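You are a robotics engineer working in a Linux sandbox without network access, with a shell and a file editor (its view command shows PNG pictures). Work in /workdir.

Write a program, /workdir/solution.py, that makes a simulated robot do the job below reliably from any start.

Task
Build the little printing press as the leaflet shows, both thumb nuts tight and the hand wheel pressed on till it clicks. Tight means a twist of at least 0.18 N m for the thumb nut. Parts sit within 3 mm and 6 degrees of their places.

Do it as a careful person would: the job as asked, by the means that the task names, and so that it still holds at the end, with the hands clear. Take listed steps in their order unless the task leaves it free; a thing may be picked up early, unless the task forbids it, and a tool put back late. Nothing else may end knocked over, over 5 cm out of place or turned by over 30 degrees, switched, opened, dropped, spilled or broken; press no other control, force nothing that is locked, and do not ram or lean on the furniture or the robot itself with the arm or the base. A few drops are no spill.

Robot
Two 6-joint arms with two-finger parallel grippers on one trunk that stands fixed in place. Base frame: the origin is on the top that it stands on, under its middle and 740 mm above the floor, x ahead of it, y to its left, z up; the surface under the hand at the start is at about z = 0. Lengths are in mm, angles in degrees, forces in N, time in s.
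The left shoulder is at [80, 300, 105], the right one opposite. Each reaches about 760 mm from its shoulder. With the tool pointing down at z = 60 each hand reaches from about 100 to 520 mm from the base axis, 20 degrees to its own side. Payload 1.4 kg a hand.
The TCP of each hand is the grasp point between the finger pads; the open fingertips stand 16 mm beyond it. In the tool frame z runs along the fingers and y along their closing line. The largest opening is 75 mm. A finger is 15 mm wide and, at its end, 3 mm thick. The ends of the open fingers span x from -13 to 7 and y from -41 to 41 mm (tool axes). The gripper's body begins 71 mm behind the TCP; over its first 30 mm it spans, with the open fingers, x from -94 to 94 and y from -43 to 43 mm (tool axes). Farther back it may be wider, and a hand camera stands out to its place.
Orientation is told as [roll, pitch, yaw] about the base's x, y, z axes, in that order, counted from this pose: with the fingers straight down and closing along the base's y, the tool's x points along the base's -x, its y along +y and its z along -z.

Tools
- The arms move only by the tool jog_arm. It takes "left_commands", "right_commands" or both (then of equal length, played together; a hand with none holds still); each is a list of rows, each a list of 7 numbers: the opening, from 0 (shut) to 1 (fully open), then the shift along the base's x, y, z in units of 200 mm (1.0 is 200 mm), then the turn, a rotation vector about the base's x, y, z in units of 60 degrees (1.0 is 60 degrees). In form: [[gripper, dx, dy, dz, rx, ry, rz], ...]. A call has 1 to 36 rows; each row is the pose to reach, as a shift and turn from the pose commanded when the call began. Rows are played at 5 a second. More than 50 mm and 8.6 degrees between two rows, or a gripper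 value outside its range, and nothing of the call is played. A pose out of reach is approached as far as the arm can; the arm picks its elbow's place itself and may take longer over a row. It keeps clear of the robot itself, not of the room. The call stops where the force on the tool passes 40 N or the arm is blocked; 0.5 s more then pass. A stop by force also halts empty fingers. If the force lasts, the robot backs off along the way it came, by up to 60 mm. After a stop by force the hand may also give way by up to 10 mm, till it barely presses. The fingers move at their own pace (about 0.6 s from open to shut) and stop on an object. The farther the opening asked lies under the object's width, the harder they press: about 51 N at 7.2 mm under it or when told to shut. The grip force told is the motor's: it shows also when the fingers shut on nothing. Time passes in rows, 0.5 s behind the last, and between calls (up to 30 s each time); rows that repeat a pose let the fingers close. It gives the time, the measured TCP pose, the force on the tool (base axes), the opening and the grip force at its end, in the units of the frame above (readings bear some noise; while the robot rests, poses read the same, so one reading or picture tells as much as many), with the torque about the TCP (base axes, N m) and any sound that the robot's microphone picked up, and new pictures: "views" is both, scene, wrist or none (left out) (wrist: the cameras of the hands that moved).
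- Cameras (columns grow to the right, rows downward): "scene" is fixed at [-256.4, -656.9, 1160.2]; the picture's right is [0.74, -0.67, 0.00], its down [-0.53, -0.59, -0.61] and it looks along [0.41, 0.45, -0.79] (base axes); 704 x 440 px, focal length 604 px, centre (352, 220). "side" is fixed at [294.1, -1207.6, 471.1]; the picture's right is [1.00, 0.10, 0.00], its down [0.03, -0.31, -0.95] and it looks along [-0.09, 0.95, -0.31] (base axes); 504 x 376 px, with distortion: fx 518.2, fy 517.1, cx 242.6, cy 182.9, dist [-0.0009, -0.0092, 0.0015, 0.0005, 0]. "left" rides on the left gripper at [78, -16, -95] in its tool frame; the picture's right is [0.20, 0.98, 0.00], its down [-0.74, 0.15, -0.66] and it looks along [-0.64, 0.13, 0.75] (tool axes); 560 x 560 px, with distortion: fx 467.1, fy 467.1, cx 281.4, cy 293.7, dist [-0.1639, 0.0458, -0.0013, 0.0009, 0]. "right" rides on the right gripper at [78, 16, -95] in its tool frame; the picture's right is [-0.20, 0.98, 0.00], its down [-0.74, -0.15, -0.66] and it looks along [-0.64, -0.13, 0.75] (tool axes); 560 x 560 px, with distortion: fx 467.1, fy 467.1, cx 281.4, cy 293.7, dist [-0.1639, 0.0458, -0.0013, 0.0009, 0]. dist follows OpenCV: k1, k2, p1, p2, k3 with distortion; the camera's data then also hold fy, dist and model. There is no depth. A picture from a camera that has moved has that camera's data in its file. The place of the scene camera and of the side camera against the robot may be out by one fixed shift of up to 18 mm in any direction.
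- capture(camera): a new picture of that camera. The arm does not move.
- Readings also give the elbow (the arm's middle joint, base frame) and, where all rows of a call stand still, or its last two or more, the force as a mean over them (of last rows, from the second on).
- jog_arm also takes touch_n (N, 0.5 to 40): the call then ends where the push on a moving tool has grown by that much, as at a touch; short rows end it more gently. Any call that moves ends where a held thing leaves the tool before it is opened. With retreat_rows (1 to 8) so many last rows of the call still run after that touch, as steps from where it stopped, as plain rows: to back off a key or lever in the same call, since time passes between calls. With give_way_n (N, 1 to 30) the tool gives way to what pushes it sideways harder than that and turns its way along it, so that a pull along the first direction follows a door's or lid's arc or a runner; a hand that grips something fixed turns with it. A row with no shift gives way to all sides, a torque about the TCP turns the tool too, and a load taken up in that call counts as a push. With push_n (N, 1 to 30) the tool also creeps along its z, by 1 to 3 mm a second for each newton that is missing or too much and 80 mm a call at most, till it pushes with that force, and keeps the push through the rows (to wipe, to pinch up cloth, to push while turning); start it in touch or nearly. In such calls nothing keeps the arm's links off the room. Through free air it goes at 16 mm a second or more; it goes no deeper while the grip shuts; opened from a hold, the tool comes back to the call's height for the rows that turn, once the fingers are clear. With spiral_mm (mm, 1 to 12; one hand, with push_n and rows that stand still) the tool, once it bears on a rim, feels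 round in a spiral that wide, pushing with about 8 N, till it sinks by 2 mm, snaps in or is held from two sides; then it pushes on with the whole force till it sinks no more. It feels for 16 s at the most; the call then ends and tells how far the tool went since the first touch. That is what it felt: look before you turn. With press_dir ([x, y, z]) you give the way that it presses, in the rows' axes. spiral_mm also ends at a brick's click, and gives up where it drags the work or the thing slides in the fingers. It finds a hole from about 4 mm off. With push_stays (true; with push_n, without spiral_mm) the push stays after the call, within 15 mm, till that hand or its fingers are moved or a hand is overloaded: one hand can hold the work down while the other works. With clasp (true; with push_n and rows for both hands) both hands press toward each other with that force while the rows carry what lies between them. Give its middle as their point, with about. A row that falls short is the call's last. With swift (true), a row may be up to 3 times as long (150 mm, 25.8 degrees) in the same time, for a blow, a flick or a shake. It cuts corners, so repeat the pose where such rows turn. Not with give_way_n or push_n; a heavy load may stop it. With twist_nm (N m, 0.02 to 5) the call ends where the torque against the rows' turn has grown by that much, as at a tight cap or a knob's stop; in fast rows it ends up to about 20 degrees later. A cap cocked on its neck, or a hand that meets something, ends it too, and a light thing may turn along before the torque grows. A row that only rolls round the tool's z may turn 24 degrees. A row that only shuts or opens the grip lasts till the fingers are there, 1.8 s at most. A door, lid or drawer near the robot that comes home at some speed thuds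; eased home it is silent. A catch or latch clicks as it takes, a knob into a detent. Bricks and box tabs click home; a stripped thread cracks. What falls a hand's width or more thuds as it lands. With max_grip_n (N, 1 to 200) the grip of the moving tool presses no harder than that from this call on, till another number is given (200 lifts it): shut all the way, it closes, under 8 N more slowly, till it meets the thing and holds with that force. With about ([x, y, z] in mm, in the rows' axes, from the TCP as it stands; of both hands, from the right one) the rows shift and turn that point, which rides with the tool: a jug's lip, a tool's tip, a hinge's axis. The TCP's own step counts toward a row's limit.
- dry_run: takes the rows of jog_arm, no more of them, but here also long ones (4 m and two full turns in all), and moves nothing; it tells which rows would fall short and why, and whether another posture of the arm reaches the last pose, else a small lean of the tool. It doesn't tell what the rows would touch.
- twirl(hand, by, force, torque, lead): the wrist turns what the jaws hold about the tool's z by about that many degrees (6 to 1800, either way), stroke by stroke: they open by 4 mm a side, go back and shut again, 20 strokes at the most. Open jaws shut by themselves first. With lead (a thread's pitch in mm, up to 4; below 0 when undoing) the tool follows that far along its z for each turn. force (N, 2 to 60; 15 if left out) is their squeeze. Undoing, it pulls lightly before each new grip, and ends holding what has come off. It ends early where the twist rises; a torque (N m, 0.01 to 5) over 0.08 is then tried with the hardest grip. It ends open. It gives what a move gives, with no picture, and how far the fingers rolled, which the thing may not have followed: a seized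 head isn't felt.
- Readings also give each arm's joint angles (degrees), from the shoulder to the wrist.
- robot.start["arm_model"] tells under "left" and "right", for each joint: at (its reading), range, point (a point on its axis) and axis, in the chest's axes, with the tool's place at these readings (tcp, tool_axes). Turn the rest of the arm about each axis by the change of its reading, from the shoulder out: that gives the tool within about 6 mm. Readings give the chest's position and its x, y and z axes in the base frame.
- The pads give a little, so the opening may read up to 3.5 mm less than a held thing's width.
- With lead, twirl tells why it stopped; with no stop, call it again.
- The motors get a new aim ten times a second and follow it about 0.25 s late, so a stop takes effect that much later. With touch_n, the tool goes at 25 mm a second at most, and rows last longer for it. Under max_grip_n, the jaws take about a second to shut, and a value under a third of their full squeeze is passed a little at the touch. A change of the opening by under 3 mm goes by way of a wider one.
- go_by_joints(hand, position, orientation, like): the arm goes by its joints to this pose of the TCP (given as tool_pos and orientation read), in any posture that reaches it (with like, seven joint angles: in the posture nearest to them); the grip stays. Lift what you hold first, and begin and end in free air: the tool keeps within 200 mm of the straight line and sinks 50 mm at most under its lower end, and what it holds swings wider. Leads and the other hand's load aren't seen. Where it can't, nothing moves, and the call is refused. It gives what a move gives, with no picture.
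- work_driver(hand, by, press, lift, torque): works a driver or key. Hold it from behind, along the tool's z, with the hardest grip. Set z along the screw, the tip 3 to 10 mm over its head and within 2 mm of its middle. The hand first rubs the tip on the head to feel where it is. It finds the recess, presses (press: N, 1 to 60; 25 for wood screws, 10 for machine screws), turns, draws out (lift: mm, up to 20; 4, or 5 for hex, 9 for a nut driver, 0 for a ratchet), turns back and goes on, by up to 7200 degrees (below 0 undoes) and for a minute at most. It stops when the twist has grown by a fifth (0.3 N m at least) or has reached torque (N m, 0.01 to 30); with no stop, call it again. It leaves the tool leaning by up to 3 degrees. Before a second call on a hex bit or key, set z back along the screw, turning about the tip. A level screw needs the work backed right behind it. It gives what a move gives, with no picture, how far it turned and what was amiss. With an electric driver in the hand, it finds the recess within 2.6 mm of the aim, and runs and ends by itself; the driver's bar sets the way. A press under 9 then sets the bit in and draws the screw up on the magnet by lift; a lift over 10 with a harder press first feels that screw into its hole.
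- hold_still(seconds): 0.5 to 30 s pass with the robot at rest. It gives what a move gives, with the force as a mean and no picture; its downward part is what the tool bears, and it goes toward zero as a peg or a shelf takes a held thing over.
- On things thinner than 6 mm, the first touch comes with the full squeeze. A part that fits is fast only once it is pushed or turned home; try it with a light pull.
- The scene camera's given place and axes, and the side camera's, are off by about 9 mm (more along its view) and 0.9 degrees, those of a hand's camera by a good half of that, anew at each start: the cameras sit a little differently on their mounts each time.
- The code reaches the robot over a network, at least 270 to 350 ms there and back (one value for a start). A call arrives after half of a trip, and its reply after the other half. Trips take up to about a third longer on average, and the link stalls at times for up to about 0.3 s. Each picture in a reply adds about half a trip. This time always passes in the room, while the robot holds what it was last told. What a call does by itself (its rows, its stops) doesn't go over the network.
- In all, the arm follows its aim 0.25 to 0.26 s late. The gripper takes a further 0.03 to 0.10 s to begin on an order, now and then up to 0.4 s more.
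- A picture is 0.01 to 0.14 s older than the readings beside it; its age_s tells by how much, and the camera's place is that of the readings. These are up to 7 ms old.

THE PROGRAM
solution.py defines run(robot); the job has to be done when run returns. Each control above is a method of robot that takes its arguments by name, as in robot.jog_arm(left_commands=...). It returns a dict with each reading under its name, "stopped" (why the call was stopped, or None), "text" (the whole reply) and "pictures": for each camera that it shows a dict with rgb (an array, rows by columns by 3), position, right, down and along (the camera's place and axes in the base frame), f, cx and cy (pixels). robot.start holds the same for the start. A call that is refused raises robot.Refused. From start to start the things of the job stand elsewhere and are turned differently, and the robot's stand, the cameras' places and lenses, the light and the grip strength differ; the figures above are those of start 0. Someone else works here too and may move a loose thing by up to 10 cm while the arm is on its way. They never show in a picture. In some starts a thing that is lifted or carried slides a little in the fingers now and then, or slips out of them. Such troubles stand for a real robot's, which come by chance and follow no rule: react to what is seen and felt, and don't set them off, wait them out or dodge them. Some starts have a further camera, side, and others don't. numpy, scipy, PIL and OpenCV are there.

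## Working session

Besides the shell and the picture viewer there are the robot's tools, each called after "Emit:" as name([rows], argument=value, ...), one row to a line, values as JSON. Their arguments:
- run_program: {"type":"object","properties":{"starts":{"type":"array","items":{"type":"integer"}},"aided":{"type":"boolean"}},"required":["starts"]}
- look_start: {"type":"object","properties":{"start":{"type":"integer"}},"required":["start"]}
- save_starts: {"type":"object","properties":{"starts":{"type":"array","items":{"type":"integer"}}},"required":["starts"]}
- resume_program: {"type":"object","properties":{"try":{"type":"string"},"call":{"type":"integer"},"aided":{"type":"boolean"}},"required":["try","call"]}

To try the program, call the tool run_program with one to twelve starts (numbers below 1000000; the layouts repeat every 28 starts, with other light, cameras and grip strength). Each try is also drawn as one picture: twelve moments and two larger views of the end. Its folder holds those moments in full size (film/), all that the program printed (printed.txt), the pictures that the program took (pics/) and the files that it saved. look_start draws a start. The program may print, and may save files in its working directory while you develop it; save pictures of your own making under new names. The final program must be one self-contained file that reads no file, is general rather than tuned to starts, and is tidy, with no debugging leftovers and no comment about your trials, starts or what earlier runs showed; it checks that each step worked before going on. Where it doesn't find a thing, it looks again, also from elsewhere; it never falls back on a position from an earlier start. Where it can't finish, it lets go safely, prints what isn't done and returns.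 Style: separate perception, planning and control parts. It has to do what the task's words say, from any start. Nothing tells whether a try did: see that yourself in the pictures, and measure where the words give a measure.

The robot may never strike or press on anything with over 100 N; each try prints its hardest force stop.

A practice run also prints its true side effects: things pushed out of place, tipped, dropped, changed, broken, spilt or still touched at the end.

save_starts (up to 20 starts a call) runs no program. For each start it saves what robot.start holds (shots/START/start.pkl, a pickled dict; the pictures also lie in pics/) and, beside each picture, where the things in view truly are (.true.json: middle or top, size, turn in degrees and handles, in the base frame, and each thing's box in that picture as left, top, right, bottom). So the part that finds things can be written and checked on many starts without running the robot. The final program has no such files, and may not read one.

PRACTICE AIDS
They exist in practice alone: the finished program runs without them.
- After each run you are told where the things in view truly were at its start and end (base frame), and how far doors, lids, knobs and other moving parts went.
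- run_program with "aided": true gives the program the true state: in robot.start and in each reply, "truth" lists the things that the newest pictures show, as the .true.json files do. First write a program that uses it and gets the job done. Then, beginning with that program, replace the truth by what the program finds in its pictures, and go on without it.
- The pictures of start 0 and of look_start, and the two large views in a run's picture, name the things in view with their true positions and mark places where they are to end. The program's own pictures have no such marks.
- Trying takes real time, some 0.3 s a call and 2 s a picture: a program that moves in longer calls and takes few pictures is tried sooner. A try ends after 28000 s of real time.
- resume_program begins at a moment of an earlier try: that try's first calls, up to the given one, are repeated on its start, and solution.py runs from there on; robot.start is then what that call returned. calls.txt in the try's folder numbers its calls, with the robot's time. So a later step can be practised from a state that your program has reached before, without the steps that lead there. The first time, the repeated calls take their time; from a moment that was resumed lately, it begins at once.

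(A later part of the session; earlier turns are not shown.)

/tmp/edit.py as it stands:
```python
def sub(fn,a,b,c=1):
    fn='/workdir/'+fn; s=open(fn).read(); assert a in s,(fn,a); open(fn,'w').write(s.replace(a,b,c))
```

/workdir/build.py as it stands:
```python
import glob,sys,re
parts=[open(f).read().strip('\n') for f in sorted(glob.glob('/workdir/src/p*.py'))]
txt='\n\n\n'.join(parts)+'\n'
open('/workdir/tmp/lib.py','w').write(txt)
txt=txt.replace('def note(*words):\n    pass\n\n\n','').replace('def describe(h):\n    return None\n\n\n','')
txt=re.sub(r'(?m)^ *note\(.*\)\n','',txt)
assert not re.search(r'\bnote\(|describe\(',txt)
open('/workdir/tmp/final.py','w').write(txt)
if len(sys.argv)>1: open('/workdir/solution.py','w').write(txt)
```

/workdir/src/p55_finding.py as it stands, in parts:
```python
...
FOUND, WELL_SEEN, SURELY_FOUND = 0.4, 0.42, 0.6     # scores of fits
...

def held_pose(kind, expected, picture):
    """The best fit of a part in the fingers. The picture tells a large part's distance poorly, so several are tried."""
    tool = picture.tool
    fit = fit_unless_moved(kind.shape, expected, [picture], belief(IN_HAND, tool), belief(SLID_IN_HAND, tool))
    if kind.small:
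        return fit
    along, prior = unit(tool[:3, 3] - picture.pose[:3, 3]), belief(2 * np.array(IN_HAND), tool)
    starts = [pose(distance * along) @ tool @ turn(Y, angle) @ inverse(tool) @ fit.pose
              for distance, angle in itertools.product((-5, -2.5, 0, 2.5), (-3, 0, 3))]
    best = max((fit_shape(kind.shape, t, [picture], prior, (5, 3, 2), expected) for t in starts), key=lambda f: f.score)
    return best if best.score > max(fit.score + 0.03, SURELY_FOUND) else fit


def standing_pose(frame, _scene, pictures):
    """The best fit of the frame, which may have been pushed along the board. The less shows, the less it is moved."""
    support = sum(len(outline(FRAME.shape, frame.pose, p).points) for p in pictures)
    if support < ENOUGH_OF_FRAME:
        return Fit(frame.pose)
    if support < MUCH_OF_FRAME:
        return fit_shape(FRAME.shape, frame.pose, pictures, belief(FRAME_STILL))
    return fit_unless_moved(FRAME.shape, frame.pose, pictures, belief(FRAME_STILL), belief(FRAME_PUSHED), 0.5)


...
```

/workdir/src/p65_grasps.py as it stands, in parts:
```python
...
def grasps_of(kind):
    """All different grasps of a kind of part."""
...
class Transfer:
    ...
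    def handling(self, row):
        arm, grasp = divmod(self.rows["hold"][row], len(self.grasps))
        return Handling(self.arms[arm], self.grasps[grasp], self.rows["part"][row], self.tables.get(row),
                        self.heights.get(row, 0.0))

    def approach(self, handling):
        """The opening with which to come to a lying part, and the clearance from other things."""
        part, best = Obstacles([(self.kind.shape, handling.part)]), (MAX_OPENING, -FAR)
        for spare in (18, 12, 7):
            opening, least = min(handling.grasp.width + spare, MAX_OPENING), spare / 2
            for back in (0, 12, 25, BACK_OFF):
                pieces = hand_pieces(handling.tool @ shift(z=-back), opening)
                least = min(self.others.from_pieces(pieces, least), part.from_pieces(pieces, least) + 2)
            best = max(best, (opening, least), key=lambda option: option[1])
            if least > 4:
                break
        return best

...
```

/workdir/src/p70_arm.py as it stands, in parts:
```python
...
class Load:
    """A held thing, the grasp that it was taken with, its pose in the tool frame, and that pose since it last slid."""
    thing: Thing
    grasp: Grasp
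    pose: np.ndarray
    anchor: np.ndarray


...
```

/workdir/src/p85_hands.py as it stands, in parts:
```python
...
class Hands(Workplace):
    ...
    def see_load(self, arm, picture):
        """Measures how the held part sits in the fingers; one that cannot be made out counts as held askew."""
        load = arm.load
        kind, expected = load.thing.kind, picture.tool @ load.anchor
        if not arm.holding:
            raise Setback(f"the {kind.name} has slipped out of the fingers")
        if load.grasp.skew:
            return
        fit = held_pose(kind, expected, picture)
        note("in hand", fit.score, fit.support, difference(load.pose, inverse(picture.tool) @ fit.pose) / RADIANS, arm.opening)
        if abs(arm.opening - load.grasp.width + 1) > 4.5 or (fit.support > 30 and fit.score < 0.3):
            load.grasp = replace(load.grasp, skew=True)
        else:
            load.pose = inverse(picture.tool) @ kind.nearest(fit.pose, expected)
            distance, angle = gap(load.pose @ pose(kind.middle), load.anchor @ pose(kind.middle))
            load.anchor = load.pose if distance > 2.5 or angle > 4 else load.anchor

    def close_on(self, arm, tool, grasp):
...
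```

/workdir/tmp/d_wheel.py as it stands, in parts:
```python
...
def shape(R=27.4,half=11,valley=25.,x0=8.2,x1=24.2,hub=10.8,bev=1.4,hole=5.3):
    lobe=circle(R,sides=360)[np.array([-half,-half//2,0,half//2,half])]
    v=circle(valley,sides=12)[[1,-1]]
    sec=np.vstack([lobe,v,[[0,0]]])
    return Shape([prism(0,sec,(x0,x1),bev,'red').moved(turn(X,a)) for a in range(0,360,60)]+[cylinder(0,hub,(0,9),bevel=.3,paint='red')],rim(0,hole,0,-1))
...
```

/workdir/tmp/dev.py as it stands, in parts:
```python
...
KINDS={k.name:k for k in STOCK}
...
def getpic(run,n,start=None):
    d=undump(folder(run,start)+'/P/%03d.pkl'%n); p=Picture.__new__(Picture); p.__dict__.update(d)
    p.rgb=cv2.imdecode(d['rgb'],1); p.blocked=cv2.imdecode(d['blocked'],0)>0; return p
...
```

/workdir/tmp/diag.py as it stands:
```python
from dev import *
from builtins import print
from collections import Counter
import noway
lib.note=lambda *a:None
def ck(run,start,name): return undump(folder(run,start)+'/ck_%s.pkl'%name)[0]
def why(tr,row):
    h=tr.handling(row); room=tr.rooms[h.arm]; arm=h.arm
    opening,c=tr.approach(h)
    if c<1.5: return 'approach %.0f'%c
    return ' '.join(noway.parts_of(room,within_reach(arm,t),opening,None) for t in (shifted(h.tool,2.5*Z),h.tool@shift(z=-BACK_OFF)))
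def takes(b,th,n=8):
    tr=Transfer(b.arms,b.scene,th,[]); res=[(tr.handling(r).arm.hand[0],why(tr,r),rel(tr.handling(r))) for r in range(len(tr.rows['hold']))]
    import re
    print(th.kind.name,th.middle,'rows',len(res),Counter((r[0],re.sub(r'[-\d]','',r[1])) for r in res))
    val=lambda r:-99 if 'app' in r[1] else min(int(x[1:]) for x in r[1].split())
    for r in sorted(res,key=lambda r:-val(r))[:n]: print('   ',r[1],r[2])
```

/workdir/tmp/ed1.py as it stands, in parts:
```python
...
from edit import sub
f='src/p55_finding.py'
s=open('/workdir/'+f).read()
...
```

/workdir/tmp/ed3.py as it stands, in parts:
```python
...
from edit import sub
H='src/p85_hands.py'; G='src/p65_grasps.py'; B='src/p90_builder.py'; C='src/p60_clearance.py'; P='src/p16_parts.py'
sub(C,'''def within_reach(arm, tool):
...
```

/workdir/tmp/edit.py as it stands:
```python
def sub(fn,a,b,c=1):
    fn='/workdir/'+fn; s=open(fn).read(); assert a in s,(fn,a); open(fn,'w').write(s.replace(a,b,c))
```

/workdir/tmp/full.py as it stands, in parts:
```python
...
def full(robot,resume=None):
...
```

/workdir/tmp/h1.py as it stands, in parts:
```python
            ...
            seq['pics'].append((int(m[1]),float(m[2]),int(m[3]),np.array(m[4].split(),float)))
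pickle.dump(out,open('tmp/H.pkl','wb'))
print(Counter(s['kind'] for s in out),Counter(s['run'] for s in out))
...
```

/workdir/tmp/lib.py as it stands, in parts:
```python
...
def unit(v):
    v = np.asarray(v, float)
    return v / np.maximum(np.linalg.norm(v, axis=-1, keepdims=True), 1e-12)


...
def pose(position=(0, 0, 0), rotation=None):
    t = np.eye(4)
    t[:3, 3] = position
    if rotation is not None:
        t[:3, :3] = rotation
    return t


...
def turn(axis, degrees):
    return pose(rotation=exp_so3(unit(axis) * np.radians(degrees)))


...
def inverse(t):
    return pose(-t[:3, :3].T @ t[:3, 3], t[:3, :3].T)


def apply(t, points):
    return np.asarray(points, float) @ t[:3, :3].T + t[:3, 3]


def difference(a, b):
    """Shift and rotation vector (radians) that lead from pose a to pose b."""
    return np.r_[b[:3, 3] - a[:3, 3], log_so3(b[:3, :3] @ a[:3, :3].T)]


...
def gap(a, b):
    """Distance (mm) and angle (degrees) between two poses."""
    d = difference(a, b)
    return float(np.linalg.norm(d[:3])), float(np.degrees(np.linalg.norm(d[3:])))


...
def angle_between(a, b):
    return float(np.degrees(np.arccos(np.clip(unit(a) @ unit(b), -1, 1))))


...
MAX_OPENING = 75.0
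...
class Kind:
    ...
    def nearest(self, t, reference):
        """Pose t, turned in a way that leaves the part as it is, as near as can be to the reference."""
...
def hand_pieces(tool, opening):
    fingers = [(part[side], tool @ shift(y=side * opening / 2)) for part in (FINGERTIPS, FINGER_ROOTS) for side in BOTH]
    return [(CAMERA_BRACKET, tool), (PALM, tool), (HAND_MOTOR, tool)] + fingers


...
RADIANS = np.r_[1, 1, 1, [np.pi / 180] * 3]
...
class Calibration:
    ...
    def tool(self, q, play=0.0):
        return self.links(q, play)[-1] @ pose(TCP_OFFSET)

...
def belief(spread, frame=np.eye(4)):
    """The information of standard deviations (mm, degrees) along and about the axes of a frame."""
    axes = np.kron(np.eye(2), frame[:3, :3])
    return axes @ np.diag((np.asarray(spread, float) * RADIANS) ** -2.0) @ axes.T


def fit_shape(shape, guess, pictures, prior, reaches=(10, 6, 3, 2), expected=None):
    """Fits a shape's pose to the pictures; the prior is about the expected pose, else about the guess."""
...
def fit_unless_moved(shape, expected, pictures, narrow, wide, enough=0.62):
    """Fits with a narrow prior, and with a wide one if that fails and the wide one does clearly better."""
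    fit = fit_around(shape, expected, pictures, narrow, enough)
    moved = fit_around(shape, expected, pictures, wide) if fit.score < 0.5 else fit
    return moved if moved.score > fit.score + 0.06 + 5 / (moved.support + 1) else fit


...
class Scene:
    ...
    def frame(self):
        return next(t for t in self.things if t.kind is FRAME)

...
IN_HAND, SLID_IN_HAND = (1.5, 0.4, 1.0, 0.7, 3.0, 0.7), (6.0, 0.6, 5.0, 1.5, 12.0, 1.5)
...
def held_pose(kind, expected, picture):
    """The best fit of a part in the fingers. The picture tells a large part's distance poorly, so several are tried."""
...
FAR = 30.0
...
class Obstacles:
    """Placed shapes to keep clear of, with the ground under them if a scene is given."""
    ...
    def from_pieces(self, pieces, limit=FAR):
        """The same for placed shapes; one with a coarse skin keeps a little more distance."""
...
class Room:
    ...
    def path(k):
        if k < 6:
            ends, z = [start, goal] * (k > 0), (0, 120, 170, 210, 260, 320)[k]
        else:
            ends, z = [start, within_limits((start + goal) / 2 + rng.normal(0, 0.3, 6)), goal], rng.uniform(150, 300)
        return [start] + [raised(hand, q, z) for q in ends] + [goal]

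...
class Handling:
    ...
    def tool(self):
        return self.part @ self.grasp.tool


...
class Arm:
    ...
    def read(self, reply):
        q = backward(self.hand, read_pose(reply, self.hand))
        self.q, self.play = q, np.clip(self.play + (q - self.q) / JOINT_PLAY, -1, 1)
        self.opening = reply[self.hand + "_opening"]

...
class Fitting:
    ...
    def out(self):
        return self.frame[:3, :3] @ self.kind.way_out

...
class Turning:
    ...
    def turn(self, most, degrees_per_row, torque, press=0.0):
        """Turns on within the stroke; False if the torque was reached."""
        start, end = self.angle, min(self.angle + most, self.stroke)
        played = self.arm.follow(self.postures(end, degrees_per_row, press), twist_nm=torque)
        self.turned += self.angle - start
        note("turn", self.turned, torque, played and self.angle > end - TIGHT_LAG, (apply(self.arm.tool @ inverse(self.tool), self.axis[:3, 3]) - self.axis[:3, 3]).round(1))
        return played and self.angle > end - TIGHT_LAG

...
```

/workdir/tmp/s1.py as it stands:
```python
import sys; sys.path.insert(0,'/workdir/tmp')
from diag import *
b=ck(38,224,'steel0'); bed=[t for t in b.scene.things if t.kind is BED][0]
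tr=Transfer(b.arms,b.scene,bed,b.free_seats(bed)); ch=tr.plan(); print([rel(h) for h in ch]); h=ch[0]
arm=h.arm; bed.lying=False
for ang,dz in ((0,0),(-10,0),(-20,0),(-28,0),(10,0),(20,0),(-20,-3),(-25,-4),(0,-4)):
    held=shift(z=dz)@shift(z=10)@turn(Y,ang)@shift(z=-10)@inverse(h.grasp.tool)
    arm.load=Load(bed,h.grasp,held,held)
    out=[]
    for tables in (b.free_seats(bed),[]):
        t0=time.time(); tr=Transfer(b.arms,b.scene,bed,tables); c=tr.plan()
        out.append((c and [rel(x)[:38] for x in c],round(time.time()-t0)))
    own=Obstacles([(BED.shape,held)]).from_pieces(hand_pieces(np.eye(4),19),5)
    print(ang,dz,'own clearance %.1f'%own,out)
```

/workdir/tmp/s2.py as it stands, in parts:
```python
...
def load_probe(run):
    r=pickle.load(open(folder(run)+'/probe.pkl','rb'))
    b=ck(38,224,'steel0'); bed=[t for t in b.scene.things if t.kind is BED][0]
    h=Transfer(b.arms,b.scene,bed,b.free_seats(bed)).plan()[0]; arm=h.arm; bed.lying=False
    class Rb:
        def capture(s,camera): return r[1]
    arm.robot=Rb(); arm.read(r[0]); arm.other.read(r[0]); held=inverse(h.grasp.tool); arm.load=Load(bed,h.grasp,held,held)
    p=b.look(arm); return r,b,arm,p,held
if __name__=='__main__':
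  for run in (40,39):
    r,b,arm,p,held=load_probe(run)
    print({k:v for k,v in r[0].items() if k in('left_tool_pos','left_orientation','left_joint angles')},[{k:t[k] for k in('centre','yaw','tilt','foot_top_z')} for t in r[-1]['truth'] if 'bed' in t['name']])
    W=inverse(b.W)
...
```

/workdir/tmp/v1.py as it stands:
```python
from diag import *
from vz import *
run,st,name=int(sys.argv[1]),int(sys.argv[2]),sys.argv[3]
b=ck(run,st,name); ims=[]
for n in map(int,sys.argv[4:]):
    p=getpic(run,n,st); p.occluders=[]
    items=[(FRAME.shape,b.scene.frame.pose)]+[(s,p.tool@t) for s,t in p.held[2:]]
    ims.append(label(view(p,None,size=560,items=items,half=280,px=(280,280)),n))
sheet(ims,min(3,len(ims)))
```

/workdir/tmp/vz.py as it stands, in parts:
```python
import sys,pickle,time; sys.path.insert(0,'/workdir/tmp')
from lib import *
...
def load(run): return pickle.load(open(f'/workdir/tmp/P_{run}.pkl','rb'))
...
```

```bash
cd /workdir && export OMP_NUM_THREADS=1 && cat > tmp/h2.py <<'E'
"""Replays holds through held_pose and compares with the truth."""
import sys; sys.path.insert(0,'/workdir/tmp')
from diag import *
H=pickle.load(open('tmp/H.pkl','rb')); RN={v.name:k for k,v in NAMES.items()}
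Ws={}
def world(run,start):
    if (run,start) not in Ws: Ws[run,start]=ck(run,start,'stock').W
    return Ws[run,start]
def pics(s): return [getpic(s['run'],n,s['start']) for n,*_ in s['pics']]
def terr(s,p,t):
    kind=KINDS[s['kind']]; tr=[x for x in p.truth if x['name']==RN[kind.name]]
    if not tr: return np.full(5,np.nan)
    t=inverse(world(s['run'],s['start']))@t; mid=apply(t,kind.middle); x=min(tr,key=lambda x:np.linalg.norm(mid-x['centre']))
    z=apply(t,np.array(list(itertools.product(*zip(kind.shape.low,kind.shape.high)))))[:,2]
    return np.r_[mid-x['centre'],angle_between(t[:3,2],Z)-x.get('tilt',0),np.ptp(z)-np.ptp(x['foot_top_z'])]
def replay(s,fn):
    kind=KINDS[s['kind']]; ps=pics(s); anchor=first=ps[0].held[-1][1]; out=[]
    for k,p in enumerate(ps):
        f=fn(kind,anchor,first,ps[:k+1]); L=inverse(p.tool)@kind.nearest(f.pose,p.tool@anchor)
        d,a=gap(L@pose(kind.middle),anchor@pose(kind.middle)); anchor=L if d>2.5 or a>4 else anchor
        out.append(np.r_[p.num,f.score,f.support,difference(first,L)/RADIANS,terr(s,p,p.tool@L),Obstacles([(kind.shape,L)]).from_pieces(hand_pieces(np.eye(4),19),5)])
    return np.array(out)
def old(kind,anchor,first,ps): return held_pose(kind,ps[-1].tool@anchor,ps[-1])
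def report(name,fn,show=3.0):
    t0=time.process_time(); R=[(s,replay(s,fn)) for s in H if s['kind']==name]; A=np.vstack([r for _,r in R])
    pc=lambda a:np.nanpercentile(np.abs(a),[50,90,97,100]).round(1)
    print(name,len(A),'%.2fs each'%((time.process_time()-t0)/len(A)),'xy',pc(np.hypot(A[:,9],A[:,10])),'z',pc(A[:,11]),'tilt',pc(A[:,12]),'score',A[:,1].mean().round(3))
    for s,r in R:
        if np.nanmax(np.abs(r[:,12]))>show or np.nanmax(np.abs(r[:,11]))>show+1.5: print(s['run'],s['start']); print(r.round(1)*(np.arange(15)!=1)+r.round(2)*(np.arange(15)==1))
    return R
if __name__=='__main__': report('bed',old)
E
python3 tmp/h2.py; cd tmp; python3 v1.py 38 224 steel0 65 66 67 68; grep -n 'def sheet' -A6 vz.py
```

```text
bed 249 0.09s each xy [1.1 3.1 4.2 8.7] z [0.7 1.9 5.1 8.6] tilt [ 0.4  1.4  3.3 21.9] score 0.755
30 112
[[ 92.     0.76 137.     2.     0.    -1.2   -0.    -2.7    0.     2.2    1.7   -0.6    0.2    0.1    0.8 ]
 [ 93.     0.79 137.     2.4   -0.1   -1.6   -0.    -2.2    0.1    1.4    0.7    0.4    0.1   -0.9    0.4 ]
 [ 94.     0.79 133.     2.4   -0.1   -1.7    0.    -2.2    0.1    0.7    1.3    0.2   -0.3   -0.9    0.4 ]
 [ 95.     0.5  114.    -1.3    0.2   -3.4   -0.6    1.5   -0.3    2.4    2.4    2.4  -14.8  -20.8   -2.8 ]]
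30 113
[[ 60.     0.67 129.     0.8    0.6   -1.4    0.2   -2.2    0.4    4.1    1.7   -1.1   -0.1   -0.6    0.3 ]
 [ 61.     0.64 134.     6.6    0.8   -0.3    0.1    1.7    0.2   -3.3    2.8    5.6   -0.8   -1.6    2.1 ]
 [ 62.     0.61 134.     5.6    0.3    1.5   -0.6    0.5    0.2   -2.6    2.5    3.6   -3.1   -5.3    3.8 ]
 [ 63.     0.64 134.     5.5    0.6    1.7   -0.8   -0.     0.1   -1.9    3.1    2.9   -2.7   -6.1    3.6 ]]
30 120
[[103.     0.75 121.     1.    -0.5    1.3    0.5    3.4   -0.2    0.3    0.4   -0.9    3.3    4.4    1.9 ]
 [104.     0.76 124.     1.1   -0.5    1.3    0.6    3.5   -0.2   -0.1    0.2    0.2    3.4    4.5    1.9 ]
 [105.     0.78 125.     0.3   -0.5    2.6    1.     2.8   -0.1    1.1    0.1   -1.1    3.     3.1    2.6 ]]
31 132
[[ 62.     0.79 128.     2.1   -0.1   -0.6    0.3   -2.3    0.4    0.8    0.8    0.8   -0.2   -0.     1.8 ]
 [ 63.     0.76 128.     2.7   -0.1   -1.2    0.3   -1.4    0.5   -1.     0.8    1.6   -0.4   -0.4    1.1 ]
 [ 64.     0.75 127.     2.6   -0.5   -5.5    3.1    1.1    0.1   -0.     0.5   -1.7   -0.4   -1.7    0.8 ]
 [ 65.     0.52 115.     2.8   -0.9   -6.5    1.4   -3.1    0.2   -0.7   -0.2    5.3   -4.7   -6.9   -2.4 ]]
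32 177
[[ 72.     0.8  131.     0.1   -0.5   -1.     0.1   -2.5   -0.2   -1.2    0.     0.4   -0.    -0.2    1.1 ]
 [ 73.     0.84  73.     0.8   -0.7    7.2   -0.9  -12.3    0.8    0.2   -1.4    8.6    4.6   -1.     2.7 ]
 [ 74.     0.61 150.     0.8   -0.6    6.8   -1.6  -14.6    0.6    1.3   -1.6    7.9    2.2    4.8    2.5 ]
 [ 75.     0.75 135.     2.2   -0.4    9.7   -1.6   -7.1   -0.     1.3   -1.5    3.     3.3    2.2    2.8 ]]
32 183
[[119.     0.69 108.    -0.9    0.6    3.8   -1.    -1.5    0.2    2.     3.8   -3.9    0.4    1.2    3.5 ]
 [120.     0.72 110.    -1.4    0.8    4.7   -0.9   -2.2    0.3    1.6    3.8   -5.6    1.4    1.4    3.2 ]
 [121.     0.71 109.    -1.5    0.8    4.6   -0.9   -2.2    0.2    1.4    3.8   -5.1    0.9    0.7    3.3 ]
 [122.     0.73 120.    -1.5    0.7    4.4   -0.9   -2.1    0.1   -0.6    1.4   -6.2    0.9   -0.2    3.3 ]]
32 186
[[ 75.     0.79 153.    -0.    -0.1    0.3    0.2   -0.5   -0.    -0.7   -0.6   -0.3    0.7   -0.6    1.7 ]
 [ 76.     0.79 159.     3.6   -0.6    3.2    0.2    0.6   -0.4   -0.2    3.2    4.8   -2.1   -5.4    3.3 ]
 [ 77.     0.8  161.     3.1   -0.7    4.     0.5    0.2   -0.3   -0.     2.3    3.4   -2.3   -5.1    3.3 ]
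 [ 78.     0.82 148.     3.    -0.7    4.3    0.5    0.1   -0.3    0.4    1.6    4.4   -1.9   -4.9    3.3 ]]
38 224
[[ 65.     0.75 146.    -3.7    1.7    4.3   -1.8   -9.8   -0.4    0.1    6.    -5.5    7.8   15.6    2.5 ]
 [ 66.     0.62 148.    -3.9    1.8    4.2   -2.2  -10.5   -0.5    5.9    2.1   -5.1    1.9   -2.     2.4 ]
 [ 67.     0.79 144.    -3.6    1.7    1.7   -3.9  -13.7   -0.7    4.6    1.5   -3.6   -4.9   -8.5   -1.  ]
 [ 68.     0.62 117.    -7.     1.6    0.6   -5.3  -10.6   -1.4    8.5    1.7   -4.   -21.9  -45.4   -2.8 ]]
17:def sheet(ims,cols,fn='/workdir/tmp/a.png'):
18-    ims=list(ims)
19-    while len(ims)%cols: ims.append(np.zeros_like(ims[0]))
20-    cv2.imwrite(fn,np.vstack([np.hstack(ims[i:i+cols]) for i in range(0,len(ims),cols)])[:,:,::-1])
21-def label(im,t): cv2.putText(im,str(t),(4,16),cv2.FONT_HERSHEY_SIMPLEX,.5,(255,255,0),1,cv2.LINE_AA); return im
```

View /workdir/tmp/a.png

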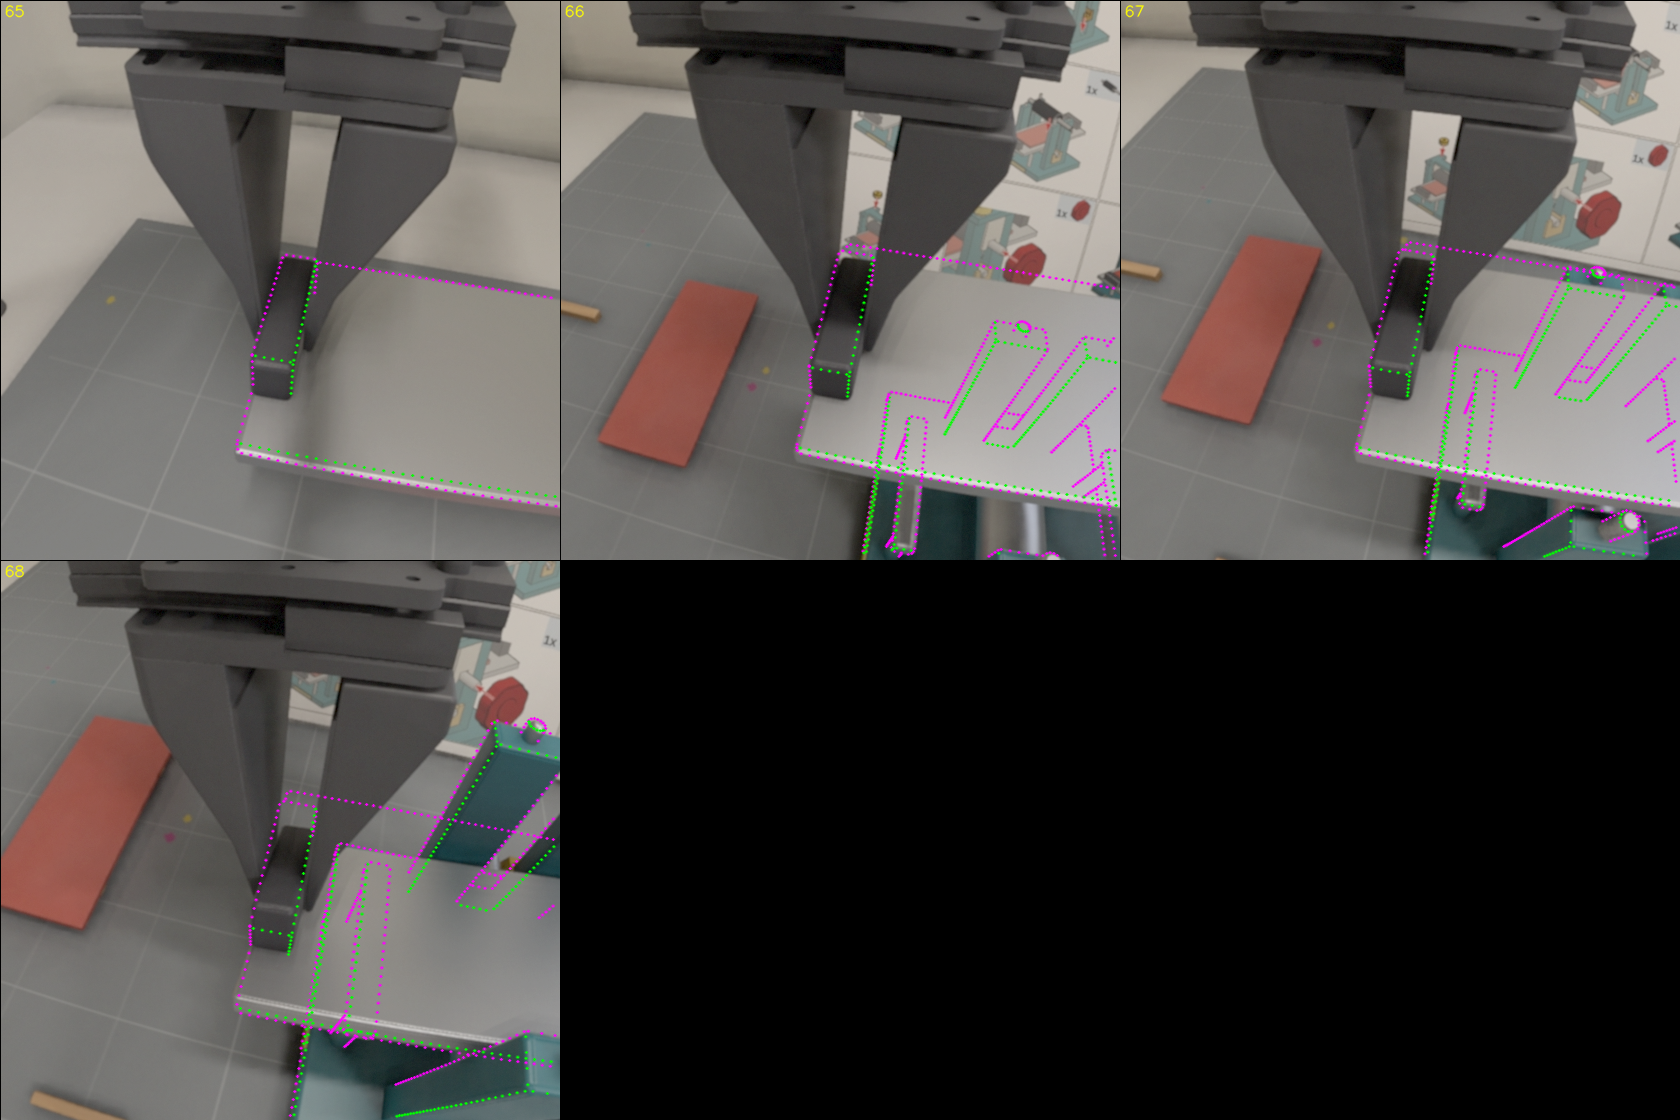

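```bash
cd /workdir && export OMP_NUM_THREADS=1 && cat > tmp/h3.py <<'E'
import sys; sys.path.insert(0,'/workdir/tmp')
from h2 import *
def cands(kind,expected,picture):
    tool=picture.tool
    fit=fit_unless_moved(kind.shape,expected,[picture],belief(IN_HAND,tool),belief(SLID_IN_HAND,tool))
    near=fit_shape(kind.shape,expected,[picture],belief(IN_HAND,tool),(5,3,2))
    along,prior=unit(tool[:3,3]-picture.pose[:3,3]),belief(2*np.array(IN_HAND),tool)
    starts=[pose(d*along)@tool@turn(Y,a)@inverse(tool)@fit.pose for d,a in itertools.product((-5,-2.5,0,2.5),(-3,0,3))]
    return [fit,near]+[fit_shape(kind.shape,t,[picture],prior,(5,3,2),expected) for t in starts]
def make(lam,cap,pen,both=True):
    def fn(kind,anchor,first,ps):
        p=ps[-1]; tool=p.tool; es=[tool@anchor]+[tool@first]*(anchor is not first and both); B=belief(IN_HAND,tool)
        def merit(f):
            m=min(np.sqrt(d@B@d) for d in (difference(e,f.pose) for e in es))
            own=Obstacles([(kind.shape,f.pose)]).from_pieces(hand_pieces(tool,19),0) if pen else 0
            return f.score-min(lam*m,cap)+pen*own
        return max((f for e in es for f in cands(kind,e,p)),key=merit)
    return fn
if __name__=='__main__':
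    for a in eval(sys.argv[1]):
        print(a,end=' '); report('bed',make(*a),99)
E
python3 tmp/h3.py "[(0,0,0),(.01,.2,0),(.02,.2,0),(.03,.2,0)]" > tmp/o1 & python3 tmp/h3.py "[(.015,.1,0),(.015,.2,0),(.015,.2,.03),(.006,.2,0)]" > tmp/o2; wait; cat tmp/o1 tmp/o2
```

```text
(0, 0, 0) bed 249 0.12s each xy [1.  2.7 4.2 6. ] z [0.9 2.2 5.  9.3] tilt [0.4 1.2 2.2 7.8] score 0.762
(0.01, 0.2, 0) bed 249 0.14s each xy [1.1 2.6 3.7 4.9] z [0.7 1.7 3.7 8.6] tilt [0.4 0.8 1.9 4.6] score 0.76
(0.02, 0.2, 0) bed 249 0.11s each xy [1.1 2.6 3.5 4.9] z [0.7 1.5 3.6 8.6] tilt [0.4 0.8 1.7 5.1] score 0.759
(0.03, 0.2, 0) bed 249 0.13s each xy [1.1 2.6 3.5 4.9] z [0.7 1.5 3.6 8.6] tilt [0.4 0.8 2.1 5.1] score 0.758
(0.015, 0.1, 0) bed 249 0.12s each xy [1.1 2.6 3.5 4.9] z [0.7 1.6 3.6 8.6] tilt [0.4 0.8 1.7 4.6] score 0.76
(0.015, 0.2, 0) bed 249 0.14s each xy [1.1 2.6 3.5 4.9] z [0.7 1.6 3.6 8.6] tilt [0.4 0.8 1.7 4.6] score 0.76
(0.015, 0.2, 0.03) bed 249 0.12s each xy [1.1 2.6 3.5 4.9] z [0.7 1.6 3.6 8.6] tilt [0.4 0.8 1.7 6.2] score 0.759
(0.006, 0.2, 0) bed 249 0.13s each xy [1.1 2.5 3.7 4.9] z [0.8 1.9 3.7 9.3] tilt [0.4 0.9 2.  4.6] score 0.761
```

```bash
cd /workdir && export OMP_NUM_THREADS=1 && cat > tmp/h4.py <<'E'
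import sys; sys.path.insert(0,'/workdir/tmp')
from h3 import *
for k in sys.argv[1:]:
    print('old',end=' '); report(k,old,999)
    for a in [(.015,.1,0),(.008,.1,0)]:
        print(a,end=' '); report(k,make(*a),999)
E
python3 tmp/h4.py bridge 'felt pad' > tmp/o1 2>&1 & python3 tmp/h4.py 'hand wheel' 'steel roller' 'black roller' > tmp/o2 2>&1; wait; cat tmp/o1 tmp/o2
```

```text
old bridge 175 0.10s each xy [1.2 2.3 3.1 3.6] z [0.3 0.6 0.7 3.3] tilt [179.4 179.8 179.9 180. ] score 0.82
(0.015, 0.1, 0) bridge 175 0.15s each xy [1.1 2.3 3.1 3.6] z [0.3 0.6 0.7 3.3] tilt [179.4 179.8 179.9 180. ] score 0.823
(0.008, 0.1, 0) bridge 175 0.13s each xy [1.1 2.3 3.1 3.6] z [0.3 0.6 0.7 3.3] tilt [179.4 179.8 179.9 180. ] score 0.823
old felt pad 308 0.08s each xy [ 1.2  3.9  6.5 15.4] z [ 0.3  1.2  5.1 13.7] tilt [  0.4 179.7 179.9 180. ] score 0.82
(0.015, 0.1, 0) felt pad 308 0.09s each xy [ 1.1  2.9  5.7 15.3] z [ 0.3  1.1  4.8 11.2] tilt [  0.5 179.7 179.9 180. ] score 0.824
(0.008, 0.1, 0) felt pad 308 0.09s each xy [ 1.1  2.8  5.7 12.7] z [ 0.3  1.1  4.3 11.2] tilt [  0.5 179.7 179.9 180. ] score 0.824
old hand wheel 213 0.10s each xy [1.4 3.4 4.4 4.9] z [0.6 1.9 2.3 3.1] tilt [88.2 90.4 91.1 91.9] score 0.508
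(0.015, 0.1, 0) hand wheel 213 0.25s each xy [1.6 3.8 4.8 6.4] z [0.7 2.3 3.  3.3] tilt [87.9 90.2 91.  91.8] score 0.533
(0.008, 0.1, 0) hand wheel 213 0.25s each xy [1.6 4.  5.5 8.4] z [0.7 2.4 3.2 5. ] tilt [87.4 90.2 90.8 91.8] score 0.535
old steel roller 227 0.10s each xy [1.  2.2 2.7 3.6] z [0.4 0.9 1.3 1.7] tilt [76.7 89.6 89.8 90.4] score 0.674
(0.015, 0.1, 0) steel roller 227 0.11s each xy [1.  2.2 2.8 3.3] z [0.4 0.9 1.3 1.7] tilt [76.7 89.6 89.9 90.4] score 0.681
(0.008, 0.1, 0) steel roller 227 0.11s each xy [1.  2.2 2.8 3.4] z [0.4 1.  1.3 1.7] tilt [76.7 89.6 89.9 90.4] score 0.681
old black roller 208 0.10s each xy [ 1.2  2.5  3.1 19.3] z [0.3 0.9 1.2 1.8] tilt [88.  89.8 89.9 90.5] score 0.755
(0.015, 0.1, 0) black roller 208 0.11s each xy [ 1.2  2.5  3.1 19.3] z [0.3 0.8 1.2 1.7] tilt [87.9 89.8 89.9 90.3] score 0.764
(0.008, 0.1, 0) black roller 208 0.12s each xy [ 1.2  2.5  3.1 19.3] z [0.3 0.8 1.2 1.9] tilt [87.9 89.8 89.9 90.3] score 0.764
```

```bash
cd /workdir && export OMP_NUM_THREADS=1 && cp -r src tmp/src_037 && python3 - <<'E'
import sys; sys.path.insert(0,'tmp')
from edit import sub
s=open('src/p55_finding.py').read()
a=s.index('def held_pose'); b=s.index('def standing_pose')
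s=s[:a]+'''def held_pose(kind, known, picture):
    """The best fit of a part in the fingers, given poses that it has had there, the latest first.

    The picture tells a large part's distance and tilt poorly, and edges behind it may pass for its own.
    So several fits are tried, and the farther one lies from all known poses, the better it has to be.
    """
    tool, shape = picture.tool, kind.shape
    along, prior = unit(tool[:3, 3] - picture.pose[:3, 3]), belief(IN_HAND, tool)
    fits = [fit_unless_moved(shape, t, [picture], prior, belief(SLID_IN_HAND, tool)) for t in known[:2 - kind.small]]
    if kind.small:
        return fits[0]
    for expected, fit in zip(known, list(fits)):
        fits.append(fit_shape(shape, expected, [picture], prior, (5, 3, 2)))
        for distance, angle in itertools.product((-5, -2.5, 0, 2.5), (-3, 0, 3)):
            start = pose(distance * along) @ tool @ turn(Y, angle) @ inverse(tool) @ fit.pose
            fits.append(fit_shape(shape, start, [picture], prior / 4, (5, 3, 2), expected))

    def merit(fit):
        surprise = min(np.sqrt(move @ prior @ move) for move in (difference(t, fit.pose) for t in known))
        return fit.score - min(0.012 * surprise, 0.1)

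    return max(fits[:1] + [fit for fit in fits[1:] if fit.score > SURELY_FOUND], key=merit)


'''+s[b:]
s=s.replace('''    fits = [fit_unless_moved(shape, t, [picture], prior, belief(SLID_IN_HAND, tool)) for t in known[:2 - kind.small]]
''','''    fits = [fit_unless_moved(shape, t, [picture], prior, belief(SLID_IN_HAND, tool)) for t in known]
''')
open('src/p55_finding.py','w').write(s)
E
grep -n 'Load(\|anchor' src/*.py tmp/mock1.py
```

```text
src/p70_arm.py:20:    anchor: np.ndarray
src/p85_hands.py:80:        kind, expected = load.thing.kind, picture.tool @ load.anchor
src/p85_hands.py:91:            distance, angle = gap(load.pose @ pose(kind.middle), load.anchor @ pose(kind.middle))
src/p85_hands.py:92:            load.anchor = load.pose if distance > 2.5 or angle > 4 else load.anchor
src/p85_hands.py:118:        arm.load, thing.lying = Load(thing, grasp, held, held), False
```

```bash
cd /workdir && export OMP_NUM_THREADS=1 && python3 - <<'E'
import sys; sys.path.insert(0,'tmp')
from edit import sub
sub('src/p55_finding.py','''    if kind.small:
        return fits[0]
    for expected, fit in zip(known, list(fits)):
''','''    for expected, fit in [] if kind.small else list(zip(known, fits)):
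''')
sub('src/p70_arm.py','''    """A held thing, the grasp that it was taken with, its pose in the tool frame, and that pose since it last slid."""
    thing: Thing
    grasp: Grasp
    pose: np.ndarray
    anchor: np.ndarray
''','''    """A held thing, the grasp that it was taken with, and its pose in the tool frame."""
    thing: Thing
    grasp: Grasp
    pose: np.ndarray
    anchors: list       # that pose when the thing last slid, if it has, and when it was taken
''')
sub('src/p85_hands.py','kind, expected = load.thing.kind, picture.tool @ load.anchor','kind, known = load.thing.kind, picture.tool @ load.anchors')
sub('src/p85_hands.py','fit = held_pose(kind, expected, picture)','fit = held_pose(kind, known, picture)')
sub('src/p85_hands.py','''kind.nearest(fit.pose, expected)
            distance, angle = gap(load.pose @ pose(kind.middle), load.anchor @ pose(kind.middle))
            load.anchor = load.pose if distance > 2.5 or angle > 4 else load.anchor
''','''kind.nearest(fit.pose, known[0])
            distance, angle = gap(load.pose @ pose(kind.middle), load.anchors[0] @ pose(kind.middle))
            if distance > 2.5 or angle > 4:
                load.anchors = [load.pose, load.anchors[-1]]
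''')
sub('src/p85_hands.py','Load(thing, grasp, held, held)','Load(thing, grasp, held, [held])')
sub('src/p65_grasps.py','''        """The opening with which to come to a lying part, and the clearance from other things."""
        part, best = Obstacles([(self.kind.shape, handling.part)]), (MAX_OPENING, -FAR)
''','''        """The opening with which to come to a lying part, and the clearance; a part held already is no obstacle."""
        part = Obstacles([(self.kind.shape, handling.part)] if handling.grasp in grasps_of(self.kind) else [])
        best = (MAX_OPENING, -FAR)
''')
E
python3 build.py && cat > tmp/h5.py <<'E'
import sys; sys.path.insert(0,'/workdir/tmp')
from h2 import *
def new(kind,anchor,first,ps): return held_pose(kind,ps[-1].tool@([anchor]+[first]*(anchor is not first)),ps[-1])
def one(kind,anchor,first,ps): return held_pose(kind,ps[-1].tool@[anchor],ps[-1])
for k in sys.argv[1:]:
    if KINDS[k].small: print('old',end=' '); report(k,one,999)
    print('new',end=' '); R=report(k,new,999)
    if k in('felt pad','black roller'):
        for s,r in R:
            if np.nanmax(np.hypot(r[:,9],r[:,10]))>7: print(s['run'],s['start']); print(r[:,:12].round(1))
E
python3 tmp/h5.py bed bridge 'felt pad' 'hand wheel' 'black roller' > tmp/o1 2>&1 & python3 tmp/h5.py 'brass bearing' 'white bearing' 'thumb nut' 'steel roller' > tmp/o2 2>&1; wait; cat tmp/o1 tmp/o2; sed -i 's/held,held)/held,[held])/' tmp/s1.py tmp/s2.py; python3 tmp/s1.py | tail -3
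```

```text
new bed 249 0.12s each xy [1.  2.6 3.5 4.9] z [0.7 1.7 3.8 8.6] tilt [0.4 0.8 1.8 4.7] score 0.76
new bridge 175 0.15s each xy [1.1 2.3 3.1 3.6] z [0.3 0.6 0.7 3.3] tilt [179.4 179.8 179.9 180. ] score 0.823
new felt pad 308 0.10s each xy [ 1.1  2.9  5.7 15.3] z [ 0.3  1.1  4.7 13.7] tilt [  0.4 179.7 179.9 180. ] score 0.824
32 176
[[204.    0.9  16.    0.    0.1  -0.5  -0.1   0.1  -0.2   0.2  -0.8   0.3]
 [205.    0.6  39.   -6.5  -0.2  -3.4   0.4  -5.8   0.9   6.5   2.6   3.2]
 [206.    0.9  19.   -0.1   0.2  -1.   -0.1   1.7  -0.2   0.5  -1.1   0.5]
 [207.    0.9  17.   -0.2   0.3  -1.8  -0.3   3.3  -0.3   0.4  -1.3  -0.3]]
32 177
[[171.    0.9  30.   -0.2  -0.7   0.2  -0.1  -0.1  -0.1   1.1  -0.7   0.1]
 [172.    0.5  35.   -6.7  -0.5  -1.    0.6  -3.6   0.3   2.9  -6.9   1.5]
 [173.    0.9  16.   -6.7  -0.6  -0.8   0.6  -2.    0.4   2.6  -5.1   1.1]
 [174.    0.9  16.   -0.   -0.5  -0.4   0.1   0.    0.    0.1   1.7   0.5]]
32 177
[[178.    0.7  31.   -7.1   0.1  -1.6   0.8  -3.5   0.6  -1.3   5.5   2.1]
 [179.    0.5  38.   -9.    0.3  -7.2   0.3 -10.1   0.6  -2.1   7.    7. ]
 [180.    0.5  34.  -10.1  -0.1  -9.1  -0.  -12.1   0.6  -1.7   8.    8. ]
 [181.    0.6  32.  -10.5   0.5  -7.8   0.8  -9.6   1.3  -1.8   7.5   4.9]]
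32 177
[[185.    0.9  29.    0.2  -0.1   0.2  -0.2   0.7   0.2   1.3   0.6   0.5]
 [186.    0.9  31.   -3.2  -0.1  -1.1   0.7  -3.    0.7  -0.4   3.4   1.4]
 [187.    0.9  33.   -7.4  -0.4  -2.8   1.9  -4.1   1.3  -1.8   7.3   3. ]
 [188.    0.6  34.  -15.5  -0.6  -9.    1.8  -8.8   1.1  -4.3  14.7   7.6]]
old hand wheel 213 0.12s each xy [1.4 3.4 4.4 4.9] z [0.6 1.9 2.3 3.1] tilt [88.2 90.4 91.1 91.9] score 0.508
new hand wheel 213 0.14s each xy [1.4 3.4 4.4 4.9] z [0.6 1.9 2.3 3.1] tilt [88.2 90.4 91.1 91.9] score 0.509
new black roller 208 0.14s each xy [ 1.2  2.5  3.1 19.3] z [0.3 0.8 1.2 1.9] tilt [87.9 89.8 89.9 90.3] score 0.764
31 150
[[ 86.    0.6 175.    0.5   0.    0.   -0.    0.9  -0.1  -0.   19.    0.9]
 [ 87.    0.7 175.    0.5  -0.   -0.1  -0.    1.1  -0.2 -17.4   8.3   0.4]
 [ 88.    0.7 176.    0.4  -0.    0.   -0.    1.   -0.1 -17.1   8.5   0.4]
 [ 89.    0.7 120.    0.5  -0.   -0.4  -0.1   1.6  -0.4 -17.7   7.7   0.8]]
old brass bearing 321 0.02s each xy [1.  2.2 3.  7.4] z [ 0.3  0.8  1.  44.2] tilt [0.4 0.7 0.9 1.8] score 0.789
new brass bearing 321 0.02s each xy [1.  2.2 3.  7.4] z [ 0.3  0.8  1.  44.2] tilt [0.4 0.7 0.9 1.8] score 0.789
old white bearing 313 0.02s each xy [1.  2.4 3.5 5.7] z [0.3 0.8 1.3 5.3] tilt [  0.3   0.7 177.4 179.8] score 0.789
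new white bearing 313 0.02s each xy [1.  2.4 3.5 5.7] z [0.3 0.8 1.3 5.3] tilt [  0.3   0.7 177.4 179.8] score 0.789
old thumb nut 295 0.01s each xy [1.2 2.6 3.3 4.7] z [0.4 1.  1.4 2.4] tilt [2.  2.8 3.  3.4] score 0.715
new thumb nut 295 0.02s each xy [1.2 2.6 3.3 4.7] z [0.4 1.  1.4 2.4] tilt [2.  2.8 3.  3.4] score 0.716
new steel roller 227 0.13s each xy [1.  2.2 2.8 3.3] z [0.4 1.  1.3 1.7] tilt [76.7 89.6 89.9 90.4] score 0.68
-20 -3 own clearance -2.2 [(['l tcp[352. 409.  27.] lean13 w12 q[ 10', 'l tcp[351. 412.  30.] lean8 w12 q[ 21.', 'l tcp[334. 146.  87.] lean8 w12 q[-27.'], 0), (['l tcp[268. 326.  27.] lean13 w12 q[ 38'], 0)]
-25 -4 own clearance -2.4 [(['l tcp[339. -32.  83.] lean18 w12 q[-64'], 0), (['l tcp[268. 326.  26.] lean18 w12 q[ 42'], 0)]
0 -4 own clearance -2.3 [(['l tcp[335. 146.  83.] lean8 w12 q[-27.'], 0), (['l tcp[268. 444.  26.] lean8 w12 q[ 38.'], 0)]
```

```bash
cd /workdir && export OMP_NUM_THREADS=1 && python3 build.py x && python3 tmp/lint.py; awk 'length>120' solution.py | wc -l; diff tmp/solution_037.py solution.py; timeout 500 python3 tmp/mock1.py 0 2>&1 | tail -5
```

```text
unused top ['run']
twice []
unused attrs set()
unused local standing_pose {'_scene'}
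UNDEFINED top s
UNDEFINED top x
UNDEFINED top y
UNDEFINED top side
UNDEFINED top z
UNDEFINED top r
UNDEFINED top p
3276 lines; long: []
0
1384,1394c1384,1403
< def held_pose(kind, expected, picture):
<     """The best fit of a part in the fingers. The picture tells a large part's distance poorly, so several are tried."""
<     tool = picture.tool
<     fit = fit_unless_moved(kind.shape, expected, [picture], belief(IN_HAND, tool), belief(SLID_IN_HAND, tool))
<     if kind.small:
<         return fit
<     along, prior = unit(tool[:3, 3] - picture.pose[:3, 3]), belief(2 * np.array(IN_HAND), tool)
<     starts = [pose(distance * along) @ tool @ turn(Y, angle) @ inverse(tool) @ fit.pose
<               for distance, angle in itertools.product((-5, -2.5, 0, 2.5), (-3, 0, 3))]
<     best = max((fit_shape(kind.shape, t, [picture], prior, (5, 3, 2), expected) for t in starts), key=lambda f: f.score)
<     return best if best.score > max(fit.score + 0.03, SURELY_FOUND) else fit
---
> def held_pose(kind, known, picture):
>     """The best fit of a part in the fingers, given poses that it has had there, the latest first.
> 
>     The picture tells a large part's distance and tilt poorly, and edges behind it may pass for its own.
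>     So several fits are tried, and the farther one lies from all known poses, the better it has to be.
>     """
>     tool, shape = picture.tool, kind.shape
>     along, prior = unit(tool[:3, 3] - picture.pose[:3, 3]), belief(IN_HAND, tool)
>     fits = [fit_unless_moved(shape, t, [picture], prior, belief(SLID_IN_HAND, tool)) for t in known]
>     for expected, fit in [] if kind.small else list(zip(known, fits)):
>         fits.append(fit_shape(shape, expected, [picture], prior, (5, 3, 2)))
>         for distance, angle in itertools.product((-5, -2.5, 0, 2.5), (-3, 0, 3)):
>             start = pose(distance * along) @ tool @ turn(Y, angle) @ inverse(tool) @ fit.pose
>             fits.append(fit_shape(shape, start, [picture], prior / 4, (5, 3, 2), expected))
> 
>     def merit(fit):
>         surprise = min(np.sqrt(move @ prior @ move) for move in (difference(t, fit.pose) for t in known))
>         return fit.score - min(0.012 * surprise, 0.1)
> 
>     return max(fits[:1] + [fit for fit in fits[1:] if fit.score > SURELY_FOUND], key=merit)
2108,2109c2117,2119
<         """The opening with which to come to a lying part, and the clearance from other things."""
<         part, best = Obstacles([(self.kind.shape, handling.part)]), (MAX_OPENING, -FAR)
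---
>         """The opening with which to come to a lying part, and the clearance; a part held already is no obstacle."""
>         part = Obstacles([(self.kind.shape, handling.part)] if handling.grasp in grasps_of(self.kind) else [])
>         best = (MAX_OPENING, -FAR)
2270c2280
<     """A held thing, the grasp that it was taken with, its pose in the tool frame, and that pose since it last slid."""
---
>     """A held thing, the grasp that it was taken with, and its pose in the tool frame."""
2274c2284
<     anchor: np.ndarray
---
>     anchors: list       # that pose when the thing last slid, if it has, and when it was taken
2751c2761
<         kind, expected = load.thing.kind, picture.tool @ load.anchor
---
>         kind, known = load.thing.kind, picture.tool @ load.anchors
2756c2766
<         fit = held_pose(kind, expected, picture)
---
>         fit = held_pose(kind, known, picture)
2760,2762c2770,2773
<             load.pose = inverse(picture.tool) @ kind.nearest(fit.pose, expected)
<             distance, angle = gap(load.pose @ pose(kind.middle), load.anchor @ pose(kind.middle))
<             load.anchor = load.pose if distance > 2.5 or angle > 4 else load.anchor
---
>             load.pose = inverse(picture.tool) @ kind.nearest(fit.pose, known[0])
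>             distance, angle = gap(load.pose @ pose(kind.middle), load.anchors[0] @ pose(kind.middle))
>             if distance > 2.5 or angle > 4:
>                 load.anchors = [load.pose, load.anchors[-1]]
2787c2798
<         arm.load, thing.lying = Load(thing, grasp, held, held), False
---
>         arm.load, thing.lying = Load(thing, grasp, held, [held]), False
[233 18/18s]   !! the black roller is not in its place
[233 18/18s] PRINT Setback with the black roller: the black roller is not in its place.
[639 46/46s] PRINT The press is built.
```

```bash
cd /workdir && export OMP_NUM_THREADS=1 && python3 - <<'E'
s=open('src/p55_finding.py').read()
a=s.index('def held_pose'); b=s.index('def standing_pose')
s=s[:a]+'''def held_fits(kind, expected, picture):
    """Fits of a part in the fingers. The picture tells a large part's distance poorly, so several are tried."""
    tool, shape = picture.tool, kind.shape
    along, prior = unit(tool[:3, 3] - picture.pose[:3, 3]), belief(IN_HAND, tool)
    fits = [fit_unless_moved(shape, expected, [picture], prior, belief(SLID_IN_HAND, tool))]
    if not kind.small:
        fits.append(fit_shape(shape, expected, [picture], prior, (5, 3, 2)))
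        for distance, angle in itertools.product((-5, -2.5, 0, 2.5), (-3, 0, 3)):
            start = pose(distance * along) @ tool @ turn(Y, angle) @ inverse(tool) @ fits[0].pose
            fits.append(fit_shape(shape, start, [picture], prior / 4, (5, 3, 2), expected))
    return fits


def held_pose(kind, known, picture):
    """The best fit of a part in the fingers, given poses that it has had there, the latest first.

    Edges behind the part may pass for its own, so the farther a fit lies from those poses, the better it has to be.
    """
    prior = belief(IN_HAND, picture.tool)

    def merit(fit):
        surprise = min(np.sqrt(move @ prior @ move) for move in (difference(t, fit.pose) for t in known))
        return fit.score - min(0.012 * surprise, 0.1)

    plain, *others = (fit for t in known for fit in held_fits(kind, t, picture))
    return max([plain] + [fit for fit in others if fit.score > SURELY_FOUND], key=merit)


'''+s[b:]
open('src/p55_finding.py','w').write(s)
E
python3 build.py x && python3 tmp/lint.py | tail -1; (python3 tmp/h5.py bed > tmp/o1 2>&1 &) ; timeout 500 python3 tmp/mock1.py 5 2>&1 | tail -3; cat tmp/o1; cp solution.py tmp/solution_041.py; cmp solution.py tmp/final.py
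```

```text
3282 lines; long: []
[590 45/45s] PRINT The press is built.
new bed 249 0.13s each xy [1.  2.6 3.5 4.9] z [0.7 1.7 3.8 8.6] tilt [0.4 0.8 1.8 4.7] score 0.76
```

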